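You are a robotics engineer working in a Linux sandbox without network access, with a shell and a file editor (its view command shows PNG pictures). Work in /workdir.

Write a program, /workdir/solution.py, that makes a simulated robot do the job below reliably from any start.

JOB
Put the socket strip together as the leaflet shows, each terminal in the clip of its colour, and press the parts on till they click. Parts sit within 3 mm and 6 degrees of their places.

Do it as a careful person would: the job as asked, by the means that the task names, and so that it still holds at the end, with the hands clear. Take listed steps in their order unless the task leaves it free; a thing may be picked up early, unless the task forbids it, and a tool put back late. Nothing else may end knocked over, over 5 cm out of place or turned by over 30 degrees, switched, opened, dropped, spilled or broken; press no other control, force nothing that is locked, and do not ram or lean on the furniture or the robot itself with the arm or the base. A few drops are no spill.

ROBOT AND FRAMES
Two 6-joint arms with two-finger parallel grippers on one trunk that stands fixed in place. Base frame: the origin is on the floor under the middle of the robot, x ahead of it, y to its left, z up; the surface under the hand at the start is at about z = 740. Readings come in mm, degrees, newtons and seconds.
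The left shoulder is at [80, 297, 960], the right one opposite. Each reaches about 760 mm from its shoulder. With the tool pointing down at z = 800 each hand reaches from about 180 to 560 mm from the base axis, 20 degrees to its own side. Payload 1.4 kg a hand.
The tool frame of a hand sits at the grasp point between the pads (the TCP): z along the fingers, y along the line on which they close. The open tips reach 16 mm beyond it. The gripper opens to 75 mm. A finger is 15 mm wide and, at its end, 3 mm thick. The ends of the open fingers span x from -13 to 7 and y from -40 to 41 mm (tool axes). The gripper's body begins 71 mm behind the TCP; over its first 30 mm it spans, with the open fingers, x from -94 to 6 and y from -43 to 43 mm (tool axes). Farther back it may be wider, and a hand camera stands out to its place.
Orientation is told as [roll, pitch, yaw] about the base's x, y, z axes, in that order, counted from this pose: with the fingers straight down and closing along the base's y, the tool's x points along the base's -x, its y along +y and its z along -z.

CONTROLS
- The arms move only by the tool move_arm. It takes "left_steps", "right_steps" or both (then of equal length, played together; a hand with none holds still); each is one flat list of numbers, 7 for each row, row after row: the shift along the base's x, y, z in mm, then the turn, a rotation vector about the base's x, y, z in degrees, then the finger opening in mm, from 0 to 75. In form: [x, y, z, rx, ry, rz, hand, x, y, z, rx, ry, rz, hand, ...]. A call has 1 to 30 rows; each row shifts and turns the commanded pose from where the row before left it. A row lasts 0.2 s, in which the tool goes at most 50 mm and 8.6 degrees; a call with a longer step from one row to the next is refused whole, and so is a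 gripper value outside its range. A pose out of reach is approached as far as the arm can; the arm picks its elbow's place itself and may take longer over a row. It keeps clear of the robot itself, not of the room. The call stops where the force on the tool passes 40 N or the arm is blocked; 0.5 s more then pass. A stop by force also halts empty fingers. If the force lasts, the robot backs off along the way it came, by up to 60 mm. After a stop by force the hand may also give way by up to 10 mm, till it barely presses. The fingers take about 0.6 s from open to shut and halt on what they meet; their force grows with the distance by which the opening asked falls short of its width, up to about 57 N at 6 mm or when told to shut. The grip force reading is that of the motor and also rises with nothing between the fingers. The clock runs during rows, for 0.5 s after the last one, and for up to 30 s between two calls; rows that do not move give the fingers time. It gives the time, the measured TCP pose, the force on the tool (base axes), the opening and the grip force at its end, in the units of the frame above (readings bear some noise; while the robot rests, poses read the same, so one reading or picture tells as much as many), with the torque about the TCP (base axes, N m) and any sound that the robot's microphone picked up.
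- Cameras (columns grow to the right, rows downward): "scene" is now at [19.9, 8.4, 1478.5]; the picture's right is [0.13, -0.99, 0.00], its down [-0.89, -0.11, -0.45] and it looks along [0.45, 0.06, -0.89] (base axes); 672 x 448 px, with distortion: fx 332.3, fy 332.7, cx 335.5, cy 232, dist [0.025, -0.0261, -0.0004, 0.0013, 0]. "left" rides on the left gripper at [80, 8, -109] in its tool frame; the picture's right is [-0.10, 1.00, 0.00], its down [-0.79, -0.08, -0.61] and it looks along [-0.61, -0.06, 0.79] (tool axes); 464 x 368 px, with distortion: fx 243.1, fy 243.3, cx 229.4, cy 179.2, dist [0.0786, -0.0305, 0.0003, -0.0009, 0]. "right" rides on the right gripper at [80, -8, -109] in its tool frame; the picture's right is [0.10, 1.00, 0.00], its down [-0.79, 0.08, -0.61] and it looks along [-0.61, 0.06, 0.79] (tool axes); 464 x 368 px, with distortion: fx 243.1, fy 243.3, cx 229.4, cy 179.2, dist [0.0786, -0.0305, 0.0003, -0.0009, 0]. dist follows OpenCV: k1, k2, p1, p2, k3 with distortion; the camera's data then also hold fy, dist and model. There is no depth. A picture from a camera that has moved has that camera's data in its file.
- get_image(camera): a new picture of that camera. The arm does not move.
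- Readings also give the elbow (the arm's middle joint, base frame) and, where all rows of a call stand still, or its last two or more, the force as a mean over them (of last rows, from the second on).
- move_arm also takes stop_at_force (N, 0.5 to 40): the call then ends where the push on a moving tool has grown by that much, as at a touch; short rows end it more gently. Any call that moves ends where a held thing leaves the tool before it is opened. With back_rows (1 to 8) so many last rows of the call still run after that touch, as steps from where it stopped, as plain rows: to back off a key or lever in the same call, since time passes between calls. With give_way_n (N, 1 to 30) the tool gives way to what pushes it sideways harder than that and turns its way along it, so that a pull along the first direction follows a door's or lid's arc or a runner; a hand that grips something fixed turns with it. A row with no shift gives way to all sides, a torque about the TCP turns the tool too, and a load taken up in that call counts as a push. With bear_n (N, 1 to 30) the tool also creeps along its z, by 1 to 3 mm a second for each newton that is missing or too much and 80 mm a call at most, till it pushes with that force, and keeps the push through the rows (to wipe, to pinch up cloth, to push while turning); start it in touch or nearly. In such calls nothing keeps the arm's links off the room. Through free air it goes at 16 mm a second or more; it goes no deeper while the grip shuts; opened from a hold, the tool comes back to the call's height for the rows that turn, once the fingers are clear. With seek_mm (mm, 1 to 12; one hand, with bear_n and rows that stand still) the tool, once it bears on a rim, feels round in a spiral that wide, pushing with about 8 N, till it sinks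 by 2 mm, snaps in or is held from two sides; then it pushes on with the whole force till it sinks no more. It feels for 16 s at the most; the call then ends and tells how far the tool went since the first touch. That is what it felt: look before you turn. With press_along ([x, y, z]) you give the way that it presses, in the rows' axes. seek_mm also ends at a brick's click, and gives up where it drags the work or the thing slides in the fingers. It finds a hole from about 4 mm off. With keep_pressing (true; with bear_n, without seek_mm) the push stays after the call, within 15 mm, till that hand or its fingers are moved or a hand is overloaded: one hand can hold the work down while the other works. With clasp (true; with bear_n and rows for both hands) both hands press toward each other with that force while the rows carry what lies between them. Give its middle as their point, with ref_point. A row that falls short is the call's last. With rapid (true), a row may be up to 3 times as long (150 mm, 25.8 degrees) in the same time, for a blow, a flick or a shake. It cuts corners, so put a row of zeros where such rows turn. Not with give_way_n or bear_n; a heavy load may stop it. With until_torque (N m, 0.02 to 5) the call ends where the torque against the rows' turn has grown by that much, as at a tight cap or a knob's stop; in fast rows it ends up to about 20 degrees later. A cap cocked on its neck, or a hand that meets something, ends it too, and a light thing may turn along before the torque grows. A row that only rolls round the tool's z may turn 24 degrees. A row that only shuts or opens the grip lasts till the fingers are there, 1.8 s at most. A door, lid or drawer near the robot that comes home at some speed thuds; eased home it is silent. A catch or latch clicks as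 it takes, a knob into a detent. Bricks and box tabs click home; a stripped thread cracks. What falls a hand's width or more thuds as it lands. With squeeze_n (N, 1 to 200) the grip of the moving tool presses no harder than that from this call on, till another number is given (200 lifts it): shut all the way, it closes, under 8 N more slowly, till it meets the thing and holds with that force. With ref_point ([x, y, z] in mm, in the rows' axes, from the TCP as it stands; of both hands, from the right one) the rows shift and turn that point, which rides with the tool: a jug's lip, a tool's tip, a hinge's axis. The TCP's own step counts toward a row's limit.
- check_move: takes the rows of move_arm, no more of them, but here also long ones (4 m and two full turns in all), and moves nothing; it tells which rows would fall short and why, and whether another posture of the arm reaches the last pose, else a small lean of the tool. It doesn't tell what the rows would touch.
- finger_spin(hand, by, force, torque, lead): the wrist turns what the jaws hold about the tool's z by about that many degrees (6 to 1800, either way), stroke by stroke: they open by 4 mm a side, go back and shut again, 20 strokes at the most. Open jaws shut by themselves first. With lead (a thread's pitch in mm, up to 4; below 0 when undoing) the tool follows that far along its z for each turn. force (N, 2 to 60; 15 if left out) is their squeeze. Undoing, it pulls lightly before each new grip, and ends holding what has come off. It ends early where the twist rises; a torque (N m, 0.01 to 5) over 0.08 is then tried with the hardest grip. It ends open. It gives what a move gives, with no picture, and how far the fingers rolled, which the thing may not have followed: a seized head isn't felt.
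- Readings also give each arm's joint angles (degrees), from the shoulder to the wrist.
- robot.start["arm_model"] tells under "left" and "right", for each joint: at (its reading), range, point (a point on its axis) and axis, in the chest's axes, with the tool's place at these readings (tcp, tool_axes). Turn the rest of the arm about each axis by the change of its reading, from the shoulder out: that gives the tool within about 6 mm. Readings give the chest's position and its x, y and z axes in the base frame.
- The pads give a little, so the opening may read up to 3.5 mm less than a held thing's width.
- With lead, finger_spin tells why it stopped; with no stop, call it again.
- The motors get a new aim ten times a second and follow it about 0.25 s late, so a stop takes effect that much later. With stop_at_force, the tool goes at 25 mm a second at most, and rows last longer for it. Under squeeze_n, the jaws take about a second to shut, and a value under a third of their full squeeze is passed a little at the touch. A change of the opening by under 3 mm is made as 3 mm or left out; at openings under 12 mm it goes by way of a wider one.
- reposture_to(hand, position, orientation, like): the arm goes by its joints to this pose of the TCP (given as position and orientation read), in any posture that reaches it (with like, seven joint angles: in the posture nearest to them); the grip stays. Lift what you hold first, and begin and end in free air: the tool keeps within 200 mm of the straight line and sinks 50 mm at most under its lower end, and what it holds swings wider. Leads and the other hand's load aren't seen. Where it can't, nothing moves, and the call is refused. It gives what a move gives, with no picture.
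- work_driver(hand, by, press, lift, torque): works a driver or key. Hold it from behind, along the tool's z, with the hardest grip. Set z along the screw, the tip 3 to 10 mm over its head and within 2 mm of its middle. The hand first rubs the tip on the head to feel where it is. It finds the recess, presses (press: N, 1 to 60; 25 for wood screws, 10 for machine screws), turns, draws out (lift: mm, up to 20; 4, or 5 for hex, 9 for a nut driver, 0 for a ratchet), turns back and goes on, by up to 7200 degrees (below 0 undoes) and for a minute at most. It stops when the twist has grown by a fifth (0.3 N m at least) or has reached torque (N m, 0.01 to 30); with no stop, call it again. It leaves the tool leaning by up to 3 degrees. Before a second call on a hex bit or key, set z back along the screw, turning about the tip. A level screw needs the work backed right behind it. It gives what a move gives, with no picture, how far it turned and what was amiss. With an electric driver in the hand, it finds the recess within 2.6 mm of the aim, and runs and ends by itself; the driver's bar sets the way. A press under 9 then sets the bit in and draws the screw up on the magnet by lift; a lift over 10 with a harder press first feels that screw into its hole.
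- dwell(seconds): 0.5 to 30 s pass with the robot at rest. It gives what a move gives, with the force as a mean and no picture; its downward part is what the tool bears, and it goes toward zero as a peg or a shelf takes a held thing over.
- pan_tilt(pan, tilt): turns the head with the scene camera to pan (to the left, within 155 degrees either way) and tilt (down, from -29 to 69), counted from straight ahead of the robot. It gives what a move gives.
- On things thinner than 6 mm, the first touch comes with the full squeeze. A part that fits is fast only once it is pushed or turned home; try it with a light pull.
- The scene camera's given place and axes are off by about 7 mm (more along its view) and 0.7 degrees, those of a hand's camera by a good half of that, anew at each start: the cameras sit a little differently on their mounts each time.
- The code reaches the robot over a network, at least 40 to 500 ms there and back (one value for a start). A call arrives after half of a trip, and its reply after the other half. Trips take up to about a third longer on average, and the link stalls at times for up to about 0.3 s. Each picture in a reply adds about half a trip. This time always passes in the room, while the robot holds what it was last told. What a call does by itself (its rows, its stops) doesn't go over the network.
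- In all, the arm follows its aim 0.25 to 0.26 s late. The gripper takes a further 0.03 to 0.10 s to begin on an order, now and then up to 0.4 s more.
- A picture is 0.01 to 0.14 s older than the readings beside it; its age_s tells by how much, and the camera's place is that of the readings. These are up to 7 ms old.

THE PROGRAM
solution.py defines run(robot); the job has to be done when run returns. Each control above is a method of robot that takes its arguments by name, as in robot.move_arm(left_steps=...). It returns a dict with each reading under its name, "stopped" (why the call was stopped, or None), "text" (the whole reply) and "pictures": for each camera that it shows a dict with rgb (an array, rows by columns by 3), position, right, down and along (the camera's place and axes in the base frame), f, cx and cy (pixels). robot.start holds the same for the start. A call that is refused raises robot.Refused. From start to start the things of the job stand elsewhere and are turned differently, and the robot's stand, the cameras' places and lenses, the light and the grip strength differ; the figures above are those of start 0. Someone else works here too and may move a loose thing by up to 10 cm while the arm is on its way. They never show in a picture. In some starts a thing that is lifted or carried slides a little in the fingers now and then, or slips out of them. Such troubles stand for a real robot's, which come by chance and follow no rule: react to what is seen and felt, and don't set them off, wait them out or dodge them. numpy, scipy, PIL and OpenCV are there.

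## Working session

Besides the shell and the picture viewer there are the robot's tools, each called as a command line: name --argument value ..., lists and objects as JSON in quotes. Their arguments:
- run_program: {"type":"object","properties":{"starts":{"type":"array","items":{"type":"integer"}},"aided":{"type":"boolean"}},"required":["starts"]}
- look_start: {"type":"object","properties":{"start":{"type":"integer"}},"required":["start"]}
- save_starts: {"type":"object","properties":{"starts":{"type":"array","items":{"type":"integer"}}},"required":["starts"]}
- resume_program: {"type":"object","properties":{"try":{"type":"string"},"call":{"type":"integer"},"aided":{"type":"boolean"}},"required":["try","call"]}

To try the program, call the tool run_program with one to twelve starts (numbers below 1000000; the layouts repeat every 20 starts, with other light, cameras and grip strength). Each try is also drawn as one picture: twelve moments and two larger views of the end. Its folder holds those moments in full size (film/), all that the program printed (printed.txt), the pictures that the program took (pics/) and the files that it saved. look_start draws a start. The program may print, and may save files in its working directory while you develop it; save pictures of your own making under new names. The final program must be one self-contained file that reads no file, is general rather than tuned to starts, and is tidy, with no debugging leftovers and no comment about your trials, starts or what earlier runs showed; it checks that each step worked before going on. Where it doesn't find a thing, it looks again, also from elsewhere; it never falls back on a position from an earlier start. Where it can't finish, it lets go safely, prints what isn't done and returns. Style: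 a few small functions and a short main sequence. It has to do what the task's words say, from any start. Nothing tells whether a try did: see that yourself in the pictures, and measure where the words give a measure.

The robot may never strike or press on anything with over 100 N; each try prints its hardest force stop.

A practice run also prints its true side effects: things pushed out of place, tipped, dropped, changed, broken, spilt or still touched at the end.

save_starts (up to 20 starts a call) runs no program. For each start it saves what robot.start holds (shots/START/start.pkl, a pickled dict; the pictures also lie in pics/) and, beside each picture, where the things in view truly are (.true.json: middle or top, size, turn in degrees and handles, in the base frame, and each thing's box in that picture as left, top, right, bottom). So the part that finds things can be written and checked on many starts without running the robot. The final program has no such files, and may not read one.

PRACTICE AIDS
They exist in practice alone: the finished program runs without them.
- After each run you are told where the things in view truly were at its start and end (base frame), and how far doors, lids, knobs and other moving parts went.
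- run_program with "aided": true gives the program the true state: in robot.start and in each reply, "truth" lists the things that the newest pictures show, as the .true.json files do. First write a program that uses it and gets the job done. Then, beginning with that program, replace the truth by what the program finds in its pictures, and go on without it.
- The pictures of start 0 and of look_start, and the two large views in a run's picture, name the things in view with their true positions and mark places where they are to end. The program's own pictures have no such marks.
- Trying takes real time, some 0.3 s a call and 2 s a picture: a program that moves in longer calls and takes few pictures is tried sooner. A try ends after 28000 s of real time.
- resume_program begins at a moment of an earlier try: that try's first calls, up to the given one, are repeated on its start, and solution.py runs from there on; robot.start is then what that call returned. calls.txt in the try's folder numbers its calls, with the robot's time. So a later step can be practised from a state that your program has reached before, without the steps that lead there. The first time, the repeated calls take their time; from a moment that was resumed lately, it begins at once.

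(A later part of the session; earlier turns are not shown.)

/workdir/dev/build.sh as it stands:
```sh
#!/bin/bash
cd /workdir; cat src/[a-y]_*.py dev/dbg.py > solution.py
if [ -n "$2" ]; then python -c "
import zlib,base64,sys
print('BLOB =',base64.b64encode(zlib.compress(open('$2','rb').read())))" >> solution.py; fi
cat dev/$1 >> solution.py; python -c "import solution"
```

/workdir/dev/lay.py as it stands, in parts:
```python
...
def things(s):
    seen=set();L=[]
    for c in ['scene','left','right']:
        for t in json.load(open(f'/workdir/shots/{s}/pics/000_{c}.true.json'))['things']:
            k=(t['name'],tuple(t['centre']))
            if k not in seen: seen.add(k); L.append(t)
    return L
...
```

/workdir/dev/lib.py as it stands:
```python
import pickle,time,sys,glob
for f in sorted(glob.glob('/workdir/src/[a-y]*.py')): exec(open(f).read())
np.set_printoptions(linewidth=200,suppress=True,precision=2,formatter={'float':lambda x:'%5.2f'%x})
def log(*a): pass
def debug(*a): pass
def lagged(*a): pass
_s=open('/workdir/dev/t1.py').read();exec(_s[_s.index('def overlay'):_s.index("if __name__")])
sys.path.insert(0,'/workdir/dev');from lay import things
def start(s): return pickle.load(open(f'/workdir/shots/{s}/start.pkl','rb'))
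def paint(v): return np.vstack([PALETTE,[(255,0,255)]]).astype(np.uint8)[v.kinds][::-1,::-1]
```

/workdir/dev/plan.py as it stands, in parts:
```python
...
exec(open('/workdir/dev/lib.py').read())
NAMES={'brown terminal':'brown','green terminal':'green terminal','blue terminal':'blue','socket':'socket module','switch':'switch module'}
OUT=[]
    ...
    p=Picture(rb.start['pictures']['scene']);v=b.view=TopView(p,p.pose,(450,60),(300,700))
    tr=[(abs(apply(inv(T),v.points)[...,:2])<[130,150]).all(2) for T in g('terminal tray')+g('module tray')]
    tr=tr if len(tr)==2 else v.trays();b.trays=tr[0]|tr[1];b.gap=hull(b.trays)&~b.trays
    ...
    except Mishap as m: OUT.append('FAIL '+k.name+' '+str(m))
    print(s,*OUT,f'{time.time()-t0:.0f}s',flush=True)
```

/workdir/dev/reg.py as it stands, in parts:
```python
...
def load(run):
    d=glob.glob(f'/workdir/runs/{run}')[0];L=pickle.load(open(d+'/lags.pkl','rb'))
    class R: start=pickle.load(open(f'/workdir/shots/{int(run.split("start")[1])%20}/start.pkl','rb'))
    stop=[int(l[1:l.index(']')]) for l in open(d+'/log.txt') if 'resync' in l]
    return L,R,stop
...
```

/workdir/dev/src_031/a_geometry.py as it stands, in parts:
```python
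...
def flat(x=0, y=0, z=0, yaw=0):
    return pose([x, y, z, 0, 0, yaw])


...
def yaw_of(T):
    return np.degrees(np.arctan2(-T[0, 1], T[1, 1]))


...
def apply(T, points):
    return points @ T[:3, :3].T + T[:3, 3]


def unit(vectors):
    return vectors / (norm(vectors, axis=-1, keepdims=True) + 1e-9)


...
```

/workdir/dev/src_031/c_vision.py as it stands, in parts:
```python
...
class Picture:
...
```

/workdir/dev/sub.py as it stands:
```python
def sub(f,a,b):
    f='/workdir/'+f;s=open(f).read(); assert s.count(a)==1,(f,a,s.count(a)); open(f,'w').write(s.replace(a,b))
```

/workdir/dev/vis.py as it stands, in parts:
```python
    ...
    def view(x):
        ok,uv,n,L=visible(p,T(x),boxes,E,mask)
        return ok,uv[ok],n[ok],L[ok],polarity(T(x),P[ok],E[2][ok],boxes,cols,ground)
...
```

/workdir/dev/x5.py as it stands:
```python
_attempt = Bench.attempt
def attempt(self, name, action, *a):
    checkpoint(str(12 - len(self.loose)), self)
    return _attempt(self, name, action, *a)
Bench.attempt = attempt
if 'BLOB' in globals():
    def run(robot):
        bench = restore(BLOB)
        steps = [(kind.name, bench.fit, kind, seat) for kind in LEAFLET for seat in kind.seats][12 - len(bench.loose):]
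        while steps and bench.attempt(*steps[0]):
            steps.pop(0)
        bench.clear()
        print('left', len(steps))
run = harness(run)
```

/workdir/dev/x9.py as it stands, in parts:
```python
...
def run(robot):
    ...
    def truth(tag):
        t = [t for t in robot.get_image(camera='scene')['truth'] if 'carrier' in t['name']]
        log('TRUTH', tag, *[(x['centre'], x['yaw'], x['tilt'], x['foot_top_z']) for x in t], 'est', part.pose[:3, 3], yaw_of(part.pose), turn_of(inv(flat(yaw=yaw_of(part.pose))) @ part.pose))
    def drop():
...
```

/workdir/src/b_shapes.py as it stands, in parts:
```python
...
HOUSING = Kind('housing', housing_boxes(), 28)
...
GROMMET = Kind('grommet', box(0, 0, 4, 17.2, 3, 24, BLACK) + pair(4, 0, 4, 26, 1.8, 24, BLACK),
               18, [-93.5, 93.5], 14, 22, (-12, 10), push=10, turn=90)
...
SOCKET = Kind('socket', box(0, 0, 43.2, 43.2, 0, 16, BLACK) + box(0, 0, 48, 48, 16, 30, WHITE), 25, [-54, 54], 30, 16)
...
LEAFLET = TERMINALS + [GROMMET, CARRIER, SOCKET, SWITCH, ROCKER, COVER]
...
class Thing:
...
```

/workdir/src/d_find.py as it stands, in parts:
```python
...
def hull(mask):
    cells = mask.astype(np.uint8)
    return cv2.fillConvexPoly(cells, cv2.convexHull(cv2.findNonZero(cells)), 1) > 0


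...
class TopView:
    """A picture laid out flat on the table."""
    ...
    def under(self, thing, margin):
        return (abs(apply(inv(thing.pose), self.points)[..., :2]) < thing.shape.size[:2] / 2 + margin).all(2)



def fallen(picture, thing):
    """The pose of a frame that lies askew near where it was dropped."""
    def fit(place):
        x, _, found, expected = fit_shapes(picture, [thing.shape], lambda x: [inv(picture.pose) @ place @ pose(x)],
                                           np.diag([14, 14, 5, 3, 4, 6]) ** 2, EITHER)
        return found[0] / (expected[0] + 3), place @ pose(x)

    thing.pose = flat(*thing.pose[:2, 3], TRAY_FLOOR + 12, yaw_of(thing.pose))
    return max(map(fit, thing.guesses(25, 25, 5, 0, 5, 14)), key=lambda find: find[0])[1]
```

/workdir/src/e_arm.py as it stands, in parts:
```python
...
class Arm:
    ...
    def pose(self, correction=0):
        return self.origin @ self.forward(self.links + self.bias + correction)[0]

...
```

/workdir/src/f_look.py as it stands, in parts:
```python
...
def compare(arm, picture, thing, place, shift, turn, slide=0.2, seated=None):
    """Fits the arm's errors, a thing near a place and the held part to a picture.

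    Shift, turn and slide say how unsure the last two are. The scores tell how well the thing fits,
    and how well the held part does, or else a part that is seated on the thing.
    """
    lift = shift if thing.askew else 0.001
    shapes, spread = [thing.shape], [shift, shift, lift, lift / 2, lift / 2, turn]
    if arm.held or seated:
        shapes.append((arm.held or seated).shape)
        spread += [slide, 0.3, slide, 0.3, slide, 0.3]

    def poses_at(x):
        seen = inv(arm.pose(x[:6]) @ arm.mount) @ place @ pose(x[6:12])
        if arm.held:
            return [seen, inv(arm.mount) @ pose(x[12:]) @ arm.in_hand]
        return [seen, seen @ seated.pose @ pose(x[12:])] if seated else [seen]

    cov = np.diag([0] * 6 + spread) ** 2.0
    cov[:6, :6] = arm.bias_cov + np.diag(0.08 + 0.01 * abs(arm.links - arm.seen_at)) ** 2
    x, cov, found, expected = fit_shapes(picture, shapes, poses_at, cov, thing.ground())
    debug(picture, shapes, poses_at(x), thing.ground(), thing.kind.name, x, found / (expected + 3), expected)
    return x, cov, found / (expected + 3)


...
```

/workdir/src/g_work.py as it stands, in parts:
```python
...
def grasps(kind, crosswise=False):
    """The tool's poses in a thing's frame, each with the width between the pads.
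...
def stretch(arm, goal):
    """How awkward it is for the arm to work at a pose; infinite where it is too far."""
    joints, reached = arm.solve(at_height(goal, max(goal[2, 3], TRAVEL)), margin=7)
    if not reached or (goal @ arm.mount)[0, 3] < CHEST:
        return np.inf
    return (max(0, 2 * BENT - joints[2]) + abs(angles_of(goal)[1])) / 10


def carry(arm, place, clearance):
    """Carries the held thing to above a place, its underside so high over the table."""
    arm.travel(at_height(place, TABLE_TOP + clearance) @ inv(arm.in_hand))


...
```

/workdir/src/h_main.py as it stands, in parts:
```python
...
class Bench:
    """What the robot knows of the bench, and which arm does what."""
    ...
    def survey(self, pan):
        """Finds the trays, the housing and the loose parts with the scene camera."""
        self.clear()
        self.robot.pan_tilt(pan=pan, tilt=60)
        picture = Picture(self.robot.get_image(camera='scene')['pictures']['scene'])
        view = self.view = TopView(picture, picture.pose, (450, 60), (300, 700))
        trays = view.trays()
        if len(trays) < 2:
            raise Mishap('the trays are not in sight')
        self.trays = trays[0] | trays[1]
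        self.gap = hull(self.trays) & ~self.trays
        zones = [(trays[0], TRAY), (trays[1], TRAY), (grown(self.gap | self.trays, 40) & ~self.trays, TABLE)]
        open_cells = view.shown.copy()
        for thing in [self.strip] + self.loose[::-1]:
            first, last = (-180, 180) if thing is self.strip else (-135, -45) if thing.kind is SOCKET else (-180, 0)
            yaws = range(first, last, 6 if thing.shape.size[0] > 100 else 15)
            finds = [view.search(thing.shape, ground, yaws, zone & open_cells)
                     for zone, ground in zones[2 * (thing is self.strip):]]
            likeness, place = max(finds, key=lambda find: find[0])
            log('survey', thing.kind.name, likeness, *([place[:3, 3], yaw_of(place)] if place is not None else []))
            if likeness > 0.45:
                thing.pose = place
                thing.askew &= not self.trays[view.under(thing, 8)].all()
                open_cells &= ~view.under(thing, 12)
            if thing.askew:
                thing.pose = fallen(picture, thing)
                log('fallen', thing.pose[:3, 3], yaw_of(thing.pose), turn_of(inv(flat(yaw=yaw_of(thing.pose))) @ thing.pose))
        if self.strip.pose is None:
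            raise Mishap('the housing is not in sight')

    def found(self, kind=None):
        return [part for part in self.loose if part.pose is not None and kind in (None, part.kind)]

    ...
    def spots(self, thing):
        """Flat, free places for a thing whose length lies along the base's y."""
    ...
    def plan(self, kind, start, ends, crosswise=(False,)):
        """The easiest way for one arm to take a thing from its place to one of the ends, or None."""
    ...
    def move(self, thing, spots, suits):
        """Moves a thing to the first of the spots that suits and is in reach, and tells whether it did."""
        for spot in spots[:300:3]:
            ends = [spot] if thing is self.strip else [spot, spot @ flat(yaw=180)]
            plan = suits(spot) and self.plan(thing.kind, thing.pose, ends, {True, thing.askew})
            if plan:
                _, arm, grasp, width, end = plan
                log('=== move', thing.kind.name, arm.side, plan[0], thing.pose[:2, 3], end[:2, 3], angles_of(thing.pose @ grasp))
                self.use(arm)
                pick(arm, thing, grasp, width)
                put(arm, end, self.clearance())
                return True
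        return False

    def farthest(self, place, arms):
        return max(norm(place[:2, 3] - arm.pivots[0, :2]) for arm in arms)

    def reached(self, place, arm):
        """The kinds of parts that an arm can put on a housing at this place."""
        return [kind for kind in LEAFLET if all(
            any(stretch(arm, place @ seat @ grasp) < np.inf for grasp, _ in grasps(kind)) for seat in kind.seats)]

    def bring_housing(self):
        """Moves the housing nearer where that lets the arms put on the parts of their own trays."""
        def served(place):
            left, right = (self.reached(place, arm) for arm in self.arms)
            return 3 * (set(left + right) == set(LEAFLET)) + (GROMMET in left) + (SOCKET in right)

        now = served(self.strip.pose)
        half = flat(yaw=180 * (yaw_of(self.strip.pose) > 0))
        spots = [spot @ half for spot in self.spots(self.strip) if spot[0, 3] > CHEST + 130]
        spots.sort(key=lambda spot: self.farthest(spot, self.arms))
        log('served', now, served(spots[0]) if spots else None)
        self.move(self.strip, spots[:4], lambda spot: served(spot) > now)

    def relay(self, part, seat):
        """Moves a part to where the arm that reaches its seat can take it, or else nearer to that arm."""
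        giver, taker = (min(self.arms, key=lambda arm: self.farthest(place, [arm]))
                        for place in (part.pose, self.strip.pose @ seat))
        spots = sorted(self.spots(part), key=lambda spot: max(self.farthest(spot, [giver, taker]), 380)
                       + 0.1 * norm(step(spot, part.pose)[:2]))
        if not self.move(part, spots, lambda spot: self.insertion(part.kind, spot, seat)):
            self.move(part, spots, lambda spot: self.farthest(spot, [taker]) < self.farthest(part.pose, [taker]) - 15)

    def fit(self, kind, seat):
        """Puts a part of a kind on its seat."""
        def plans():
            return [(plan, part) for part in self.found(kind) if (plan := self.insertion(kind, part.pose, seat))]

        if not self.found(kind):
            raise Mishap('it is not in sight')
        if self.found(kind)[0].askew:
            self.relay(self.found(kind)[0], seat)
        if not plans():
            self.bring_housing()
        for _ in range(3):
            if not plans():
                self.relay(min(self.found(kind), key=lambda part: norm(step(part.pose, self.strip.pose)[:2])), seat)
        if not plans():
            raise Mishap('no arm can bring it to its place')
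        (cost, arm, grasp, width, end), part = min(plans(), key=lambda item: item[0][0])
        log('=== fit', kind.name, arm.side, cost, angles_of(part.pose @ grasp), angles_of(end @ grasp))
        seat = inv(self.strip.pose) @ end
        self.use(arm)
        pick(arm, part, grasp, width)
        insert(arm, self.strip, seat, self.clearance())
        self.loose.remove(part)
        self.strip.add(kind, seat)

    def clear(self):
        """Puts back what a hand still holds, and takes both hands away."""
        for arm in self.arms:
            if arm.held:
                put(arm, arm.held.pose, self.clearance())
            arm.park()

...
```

```bash
cd /workdir && grep -n "fit " runs/034_start24/log.txt | awk -F'[][]' '$2>=70 && $2<=76' | sed 's/carrier \[.\{36\}/ /' | cut -c1-150 | tail -8; cat dev/fv.py | head -30
```

```text
133:[71]    fit 66   0.22   4.17   2.72 -10.23   2.71   8.91  -2.6 ] score [0.52] [383.]
134:[71]    fit 67  -0.31   1.55  -1.82 -10.71   2.19  -4.03  -4.15] score [0.52] [383.]
135:[71]    fit 68   1.53 -1.14 -1.47 -0.03 -0.33  0.26] score [0.51] [383.]
136:[71]    fit 69   2.   -1.56 -1.69 -0.1  -0.36  0.31] score [0.52] [383.]
137:[73]    fit 70   0.02 -0.01 -0.16  0.19  0.22  0.  ] score [0.52] [365.]
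138:[73]    fit 71  -0.23 -0.04 -0.46  0.32  0.29 -0.03] score [0.52] [365.]
139:[75]    fit 72   0.16 -0.01  0.1  -0.05  0.1   0.02] score [0.44] [347.]
140:[75]    fit 73   0.32 -0.03  0.25 -0.12  0.1  -0.05] score [0.44] [347.]
# fv.py run scale idx... : found (green) / missed (red) edge points at the stored poses
import sys
a=sys.argv[1:];exec(open('/workdir/dev/lib.py').read())
F=pickle.load(open(glob.glob(f'/workdir/runs/{a[0]}*')[0]+'/fits.pkl','rb'));sc=float(a[1]);ims=[]
for k in a[2:]:
    k,_,only=k.partition(':')
    n,name,d,mask,boxes,poses,g=F[int(k)];p=Picture(d);p.mask=mask;S=[Shape(b) for b in boxes]
    idx,nr,ch,w=shape_edges(p,S,poses,g);uv=p.project(np.vstack([apply(T,s.points) for s,T in zip(S,poses)]))[idx]
    off,cl=find_edges(p,uv,nr,ch,1.5);im=cv2.resize(np.ascontiguousarray(d['rgb']),None,fx=sc,fy=sc,interpolation=cv2.INTER_CUBIC)
    im=np.clip(im*(110/np.median(im))**0.7,0,255).astype(np.uint8)
    for (u,v),c,o,q in zip(uv,ch,off,cl):
        if c.any(): cv2.circle(im,(int(round((u+.5)*sc-.5)),int(round((v+.5)*sc-.5))),1,(255,0,0) if q<=.2 else (255,255,0) if abs(o)>.8 else (0,255,0),-1)
    if only: uv=uv[idx>=len(S[0].points)]
    lo=np.maximum((uv.min(0)-12)*sc,0).astype(int);hi=((uv.max(0)+12)*sc).astype(int);ims.append(im[lo[1]:hi[1],lo[0]:hi[0]][::-1,::-1]);print(k,'grain',p.grain)
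tile(ims,'/workdir/pics/m0.png',1500)
```

```bash
cd /workdir && python dev/fv.py 034_start24 2 72
```

```text
72 grain 1.9999962
```

View /workdir/pics/m0.png

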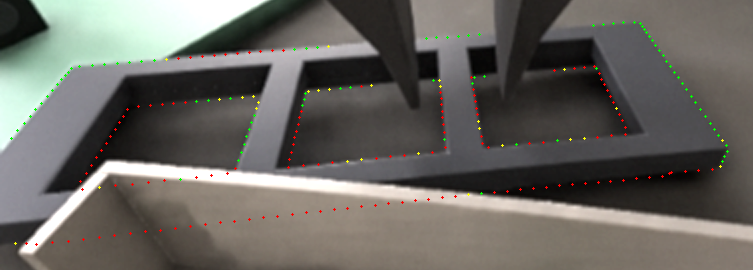

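```bash
cd /workdir && python - <<'EOF'
exec(open('dev/sub.py').read())
sub('src/f_look.py','''    debug(picture, shapes''','''    expected *= 0.75 if thing.askew else 1    # some of it may be hidden
    debug(picture, shapes''')
s=open('src/d_find.py').read().replace('\n\n\n\ndef fallen','\n\n\ndef fallen').rstrip('\n')+'\n\n\n'
open('src/d_find.py','w').write(s)
EOF
cat > dev/plan2.py <<'EOF'
# dry run of the planner on shifted layouts with drift: plan2.py first last
exec(open('/workdir/dev/lib.py').read())
NAMES={'brown terminal':'brown','green terminal':'green terminal','blue terminal':'blue','socket':'socket module','switch':'switch module'}
OUT=[]
def log(*a):
    if a[0]=='=== move': OUT.append(f'<{a[1][:4]} {a[2][0]} {a[4].astype(int)}>{a[5].astype(int)}>')
    if a[0]=='=== fit': OUT.append(f'{a[1][:2]}{a[2][0]}')
def pick(arm,thing,grasp,width): arm.held=thing
def put(arm,place,c): arm.held.pose=place@flat(*rng.normal(size=2)*2);arm.held=None
def insert(arm,strip,seat,c):
    d=unit(strip.pose[:2,3]-arm.pivots[0,:2])*rng.exponential(DR)+rng.normal(size=2)*DR/3
    new=flat(*d)@strip.pose@flat(yaw=rng.normal()*1.5);t=Thing(HOUSING,new)
    if not (b.view.under(t,0)&b.trays).any(): strip.pose=new
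    else: strip.pose=flat(d[0])@strip.pose
    arm.held=None
Bench.use=lambda s,a:None
class Rb: pass
DR=5;SH=float(sys.argv[3]) if len(sys.argv)>3 else 12
for n in range(int(sys.argv[1]),int(sys.argv[2])):
    s=n%20;rng=np.random.default_rng(n);rb=Rb();rb.start=start(s);b=Bench(rb);TH=things(s);OUT.clear();t0=time.time()
    if s==11: TH=pickle.load(open('/workdir/runs/031_start51/calls.pkl','rb'))[3][3]['truth']
    D=flat(*rng.normal(size=2)*SH)
    g=lambda n:[D@flat(*t['centre'][:2],t['foot_top_z'][0],t['yaw']) for t in TH if n in t['name'] and ('tray' in n)==('tray' in t['name'])]
    b.strip.pose=g('housing')[0]
    for k in LEAFLET:
        for part,T in zip([p for p in b.loose if p.kind is k],g(NAMES.get(k.name,k.name))): part.pose=T
    p=Picture(rb.start['pictures']['scene']);v=b.view=TopView(p,p.pose,(450,60),(300,700))
    TR=g('terminal tray')+g('module tray')
    if len(TR)<2: TR.append(D@flat(562,-92,740,-90))
    tr=[(abs(apply(inv(T),v.points)[...,:2])<[132,152]).all(2) for T in TR]
    b.trays=tr[0]|tr[1];b.gap=hull(b.trays)&~b.trays
    if rng.random()<0.6:
        part=b.loose[rng.integers(12)]
        if part.pose is not None:
            sp=[q for q in b.spots(part) if 30<norm(q[:2,3]-part.pose[:2,3])<100 and q[2,3]>742]
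            if sp: part.pose=flat(*sp[rng.integers(len(sp))][:3,3],yaw_of(part.pose)+rng.normal()*15)
    try:
        b.bring_housing()
        for k in LEAFLET:
            for seat in k.seats: b.fit(k,seat)
    except Mishap as m: OUT.append('FAIL '+k.name+' '+str(m)+f' strip {b.strip.pose[:2,3].astype(int)} parts {[p.pose[:2,3].astype(int).tolist() for p in b.found(k)]}')
    print(n,D[:2,3].astype(int),*OUT,f'{time.time()-t0:.0f}s',flush=True)
EOF
(timeout 560 python dev/plan2.py 0 40 > /tmp/a.txt 2>&1 &); timeout 560 python dev/plan2.py 40 80 > /tmp/b.txt 2>&1; sleep 5; wc -l /tmp/a.txt /tmp/b.txt; grep -h "FAIL\|Error" /tmp/a.txt /tmp/b.txt | cut -c1-400; cat /tmp/a.txt /tmp/b.txt | awk '{n=gsub(/</,"<"); h[n]++} END{for(k in h) print k" moves: "h[k]}'
```

```text
  18 /tmp/a.txt
  17 /tmp/b.txt
  35 total
11 [ 0 16] brl grl bll grl grl <carr l [611 472]>[420 177]> cal <sock r [540 -11]>[472   5]> <sock l [474   4]>[405 140]> <sock l [403 140]>[405 200]> FAIL socket no arm can bring it to its place strip [558 153] parts [[406, 199], [543, -170]] 95s
51 [-6 -7] brl grl bll grl grl <carr l [604 448]>[405 155]> cal <sock r [533 -35]>[465 -17]> sol <sock r [ 536 -194]>[465 -17]> sol <swit r [ 535 -114]>[465 -17]> <swit r [464 -16]>[405  80]> <swit l [402  76]>[397 125]> FAIL switch no arm can bring it to its place strip [546 142] parts [[398, 126]] 112s
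0 moves: 5
1 moves: 18
2 moves: 4
3 moves: 4
4 moves: 2
5 moves: 1
6 moves: 1
```

```bash
cd /workdir && python - <<'EOF'
exec(open('dev/sub.py').read())
f='src/h_main.py'
sub(f,'''    def bring_housing(self):
''','''    def handy(self, place):
        """Whether the housing could still be taken if the work pushed it a little away from this place."""
        return bool(self.plan(HOUSING, flat(30) @ place, [flat(30) @ place]))

    def bring_housing(self):
''')
sub(f,'''return 3 * (set(left + right) == set(LEAFLET)) + (GROMMET in left) + (SOCKET in right)''','''return 3 * (set(left + right) == set(LEAFLET)) + 3 * self.handy(place) + (GROMMET in left) + (SOCKET in right)''')
sub(f,'''        if not plans():
            self.bring_housing()
''','''        if not (plans() and self.handy(self.strip.pose)):
            self.bring_housing()
''')
s=open('dev/plan2.py').read()
s=s.replace("for n in range(int(sys.argv[1]),int(sys.argv[2])):","for n in eval(sys.argv[1]):").replace("SH=float(sys.argv[3]) if len(sys.argv)>3 else 12","SH=12")
open('dev/plan2.py','w').write(s)
EOF
(timeout 570 python dev/plan2.py "[11,51,31,71,91,111,131,151]" > /tmp/a.txt 2>&1 &); timeout 570 python dev/plan2.py "[18,38,3,23,6,26,4,24,12,32,19,39,2,22]" > /tmp/b.txt 2>&1; sleep 5; cat /tmp/a.txt /tmp/b.txt | cut -c1-420
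```

```text
11 [ 0 16] <hous l [528 171]>[442 170]> brl grl bll grl grl <carr l [611 472]>[480 440]> cal <sock r [540 -11]>[472   5]> sol <sock r [ 543 -170]>[472   5]> sol <swit r [542 -90]>[472   5]> swl rol <rock r [ 463 -132]>[472  -2]> rol <cove r [616 -80]>[472 -62]> <cove l [471 -64]>[427 170]> col 95s
51 [-6 -7] <hous l [521 147]>[435 147]> brl grl bll grl grl <carr l [604 448]>[472 410]> cal <sock r [533 -35]>[465 -17]> sol <sock r [ 536 -194]>[465 -17]> sol <swit r [ 535 -114]>[465 -17]> swl rol <rock r [ 456 -156]>[465  -2]> rol <cove r [ 609 -104]>[465 -85]> <cove l [462 -83]>[472 417]> col 104s
31 [-4  3] <hous l [523 158]>[435 155]> brl grl bll grl grl <carr l [606 459]>[472 425]> cal <sock r [535 -24]>[465  -2]> sol <sock r [ 538 -183]>[465  -2]> sol <swit r [ 537 -103]>[465  -2]> swl rol <rock r [ 458 -145]>[465  -2]> rol <cove r [611 -93]>[472 -77]> <cove l [472 -75]>[472 425]> col 113s
71 [0 6] <hous l [528 161]>[442 162]> brl grl bll grl grl <carr l [611 462]>[480 425]> cal <sock r [540 -21]>[472  -2]> sol <sock r [ 543 -180]>[472  -2]> sol <swit r [ 542 -100]>[472  -2]> swl rol <rock r [ 463 -142]>[472  -2]> rol <cove r [616 -90]>[472 -70]> <cove l [470 -67]>[480 432]> col 113s
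91 [1 8] <hous l [529 163]>[442 162]> brl grl bll grl grl <carr l [612 464]>[480 432]> cal <sock r [541 -19]>[472  -2]> sol <sock r [ 544 -178]>[472  -2]> sol <swit r [543 -98]>[472  -2]> swl rol <rock r [ 464 -140]>[472  -2]> rol <cove r [617 -88]>[420 162]> col 69s
18 [ -5 -13] <hous l [487  94]>[375  80]> brl grl bll grl grl <carr l [569 415]>[420 417]> cal sor sor swr ror ror cor 28s
38 [17  1] brl <hous l [511 111]>[397  95]> grl bll grl grl <carr l [592 430]>[427 425]> cal <sock r [473 -71]>[495  42]> sol sor swr rol ror <cove r [ 568 -150]>[ 405 -137]> cor 40s
3 [ 24 -30] <hous l [527  19]>[412  -2]> brl grl bll grl grl <carr l [609 300]>[517  20]> <carr l [521  18]>[517  20]> cal sor sor swr ror ror <hous r [464  -5]>[412  -2]> <cove r [ 583 -288]>[ 435 -272]> cor 36s
23 [6 2] <hous l [509  52]>[390  20]> brl grl bll grl grl <carr l [591 333]>[435 335]> cal sor sor swr ror ror cor 36s
6 [12 21] <hous r [487 -29]>[397  -2]> brl grl bll grl grl <carr l [590 260]>[510  -2]> cal sor sor swr ror ror <hous l [441  12]>[397  -2]> <cove r [ 577 -295]>[ 435 -302]> cor 35s
26 [-23 -36] <hous r [451 -87]>[367 -32]> brl grl bll grl grl cal sor sor swr ror ror cor 28s
4 [-7 -2] <hous l [451 171]>[360 110]> brl grl bll grl grl cal sol sor swr rol ror cor 24s
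24 [16  4] brl grl bll grl grl <carr l [565 481]>[412 455]> cal sol <sock r [ 471 -207]>[352  50]> sol <swit r [ 471 -127]>[352  50]> swl rol <hous l [529 163]>[382 125]> ror <cove r [ 566 -128]>[ 405 -115]> cor 46s
12 [ 0 12] brl grl bll grl grl cal sol <sock r [ 446 -172]>[330 102]> sol <swit r [460 -94]>[330 102]> swl rol rol <cove r [ 554 -111]>[412 -77]> col 65s
32 [10  9] brl grl bll grl grl cal sol <sock r [ 457 -175]>[337  95]> sol <swit r [471 -97]>[337  95]> swl rol rol <cove r [ 565 -114]>[427 -85]> col 50s
19 [-4 11] <hous l [431 178]>[337 132]> brl grl bll grl grl cal sol sor swr rol ror cor 29s
39 [0 3] <hous l [436 170]>[337 125]> brl grl bll grl grl cal sol sor swr rol rol cor 26s
2 [ 2 -6] <hous l [466  12]>[367  -2]> brl grl bll grl grl cal sor sor swr ror ror cor 28s
22 [-16 -14] <hous l [447   4]>[352  -2]> brl grl bll grl grl cal sor sor swr ror ror cor 30s
```

```bash
cd /workdir && python - <<'EOF'
exec(open('dev/sub.py').read())
f='src/h_main.py'
sub(f,'''    def reached(self, place, arm):
        """The kinds of parts that an arm can put on a housing at this place."""
        return [kind for kind in LEAFLET if all(
            any(stretch(arm, place @ seat @ grasp) < np.inf for grasp, _ in grasps(kind)) for seat in kind.seats)]

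''','')
sub(f,'''            left, right = (self.reached(place, arm) for arm in self.arms)
            return 3 * (set(left + right) == set(LEAFLET)) + 3 * self.handy(place) + (GROMMET in left) + (SOCKET in right)
''','''            kinds = {part.kind for part in self.loose}
            left, right = ({kind for kind in kinds if all(reaches(arm, kind, place @ seat) for seat in kind.seats)}
                           for arm in self.arms)
            return 3 * (left | right == kinds) + 3 * self.handy(place) + (GROMMET in left) + (SOCKET in right)
''')
sub(f,'''        return bool(self.plan(HOUSING, flat(30) @ place, [flat(30) @ place]))
''','''        return any(reaches(arm, HOUSING, flat(30) @ place) for arm in self.arms)
''')
sub(f,'''        giver, taker = (min(self.arms, key=lambda arm: self.farthest(place, [arm]))
                        for place in (part.pose, self.strip.pose @ seat))
''','''        giver, other = sorted(self.arms, key=lambda arm: self.farthest(part.pose, [arm]))
        taker = giver if reaches(giver, part.kind, self.strip.pose @ seat) else other
''')
sub('src/g_work.py','''def carry(arm''','''def reaches(arm, kind, place):
    return any(stretch(arm, place @ grasp) < np.inf for grasp, _ in grasps(kind))


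def carry(arm''')
EOF
(timeout 570 python dev/plan2.py "[11,51,131,151,0,1,5,7]" > /tmp/a.txt 2>&1 &); timeout 570 python dev/plan2.py "[38,3,6,24,12,43,46,8,9,10,13,14,15,16,17]" > /tmp/b.txt 2>&1; sleep 25; cat /tmp/a.txt /tmp/b.txt | sed 's/brl grl bll grl grl/./' | cut -c1-330
```

```text
11 [ 0 16] <hous l [528 171]>[442 170]> . <carr l [611 472]>[480 440]> cal <sock r [540 -11]>[472   5]> sol <sock r [ 543 -170]>[472   5]> sol <swit r [542 -90]>[472   5]> swl rol <rock r [ 463 -132]>[472  -2]> rol <cove r [616 -80]>[472 -62]> <cove l [471 -64]>[427 170]> col 78s
51 [-6 -7] <hous l [521 147]>[435 147]> . <carr l [604 448]>[472 410]> cal <sock r [533 -35]>[465 -17]> sol <sock r [ 536 -194]>[465 -17]> sol <swit r [ 535 -114]>[465 -17]> swl rol <rock r [ 456 -156]>[465  -2]> rol <cove r [ 609 -104]>[465 -85]> <cove l [462 -83]>[472 417]> col 88s
131 [ 0 14] <hous l [527 169]>[442 170]> . <carr l [610 470]>[472 440]> cal <sock r [539 -13]>[465  -2]> sol <sock r [ 542 -172]>[465  -2]> sol <swit r [541 -92]>[465  -2]> swl rol <rock r [ 462 -134]>[465  -2]> rol FAIL cover no arm can bring it to its place strip [484 150] parts [[645, -77]] 271s
38 [17  1] brl <hous l [511 111]>[397  95]> grl bll grl grl <carr l [592 430]>[427 425]> cal <sock r [473 -71]>[495  42]> sol sor swr rol ror <cove r [ 568 -150]>[ 412 -160]> cor 52s
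3 [ 24 -30] <hous l [527  19]>[412  -2]> . <carr l [609 300]>[450 297]> cal sor sor swr ror ror <cove r [ 583 -288]>[ 435 -272]> cor 41s
6 [12 21] <hous r [487 -29]>[397  -2]> . <carr l [590 260]>[435 260]> cal sor sor swr ror ror <cove r [ 577 -295]>[ 435 -302]> cor 25s
24 [16  4] . <carr l [565 481]>[412 455]> cal sol <sock r [ 471 -207]>[352  50]> sol <swit r [ 471 -127]>[352  50]> swl rol <rock r [ 391 -167]>[352  35]> rol <cove r [ 566 -128]>[360 117]> col 43s
12 [ 0 12] . cal sol <sock r [ 446 -172]>[330 102]> sol <swit r [460 -94]>[330 102]> swl rol rol <cove r [ 554 -111]>[412 -77]> col 41s
43 [2 8] <hous l [505  58]>[390  27]> . <carr l [587 339]>[435 342]> cal sor sor swr ror ror cor 26s
46 [-6 14] <hous r [468 -36]>[382  -2]> . <carr l [571 253]>[435 252]> cal sor sor swr ror ror cor 27s
8 [-20 -16] <hous l [441  61]>[352  27]> . cal sor sor swr ror ror cor 26s
9 [-9  2] <hous l [431 128]>[337 102]> . cal sol sor swr rol ror cor 22s
10 [-13  -8] <hous l [418 160]>[337  95]> . cal sol sor swr rol ror cor 24s
13 [ 21 -36] <hous l [387 136]>[337  57]> . cal sor sor swr ror ror cor 21s
14 [  8 -11] . cal sor sor swr ror ror cor 24s
15 [-17 -11] <hous l [454  29]>[352   5]> . cal sor sor swr ror ror cor 25s
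16 [-7  7] . cal sor sor swr ror ror cor 25s
17 [13  4] . cal sor sor swr ror ror cor 26s
```

```bash
cd /workdir && dev/build.sh x5.py
```

```text
(no output)
```

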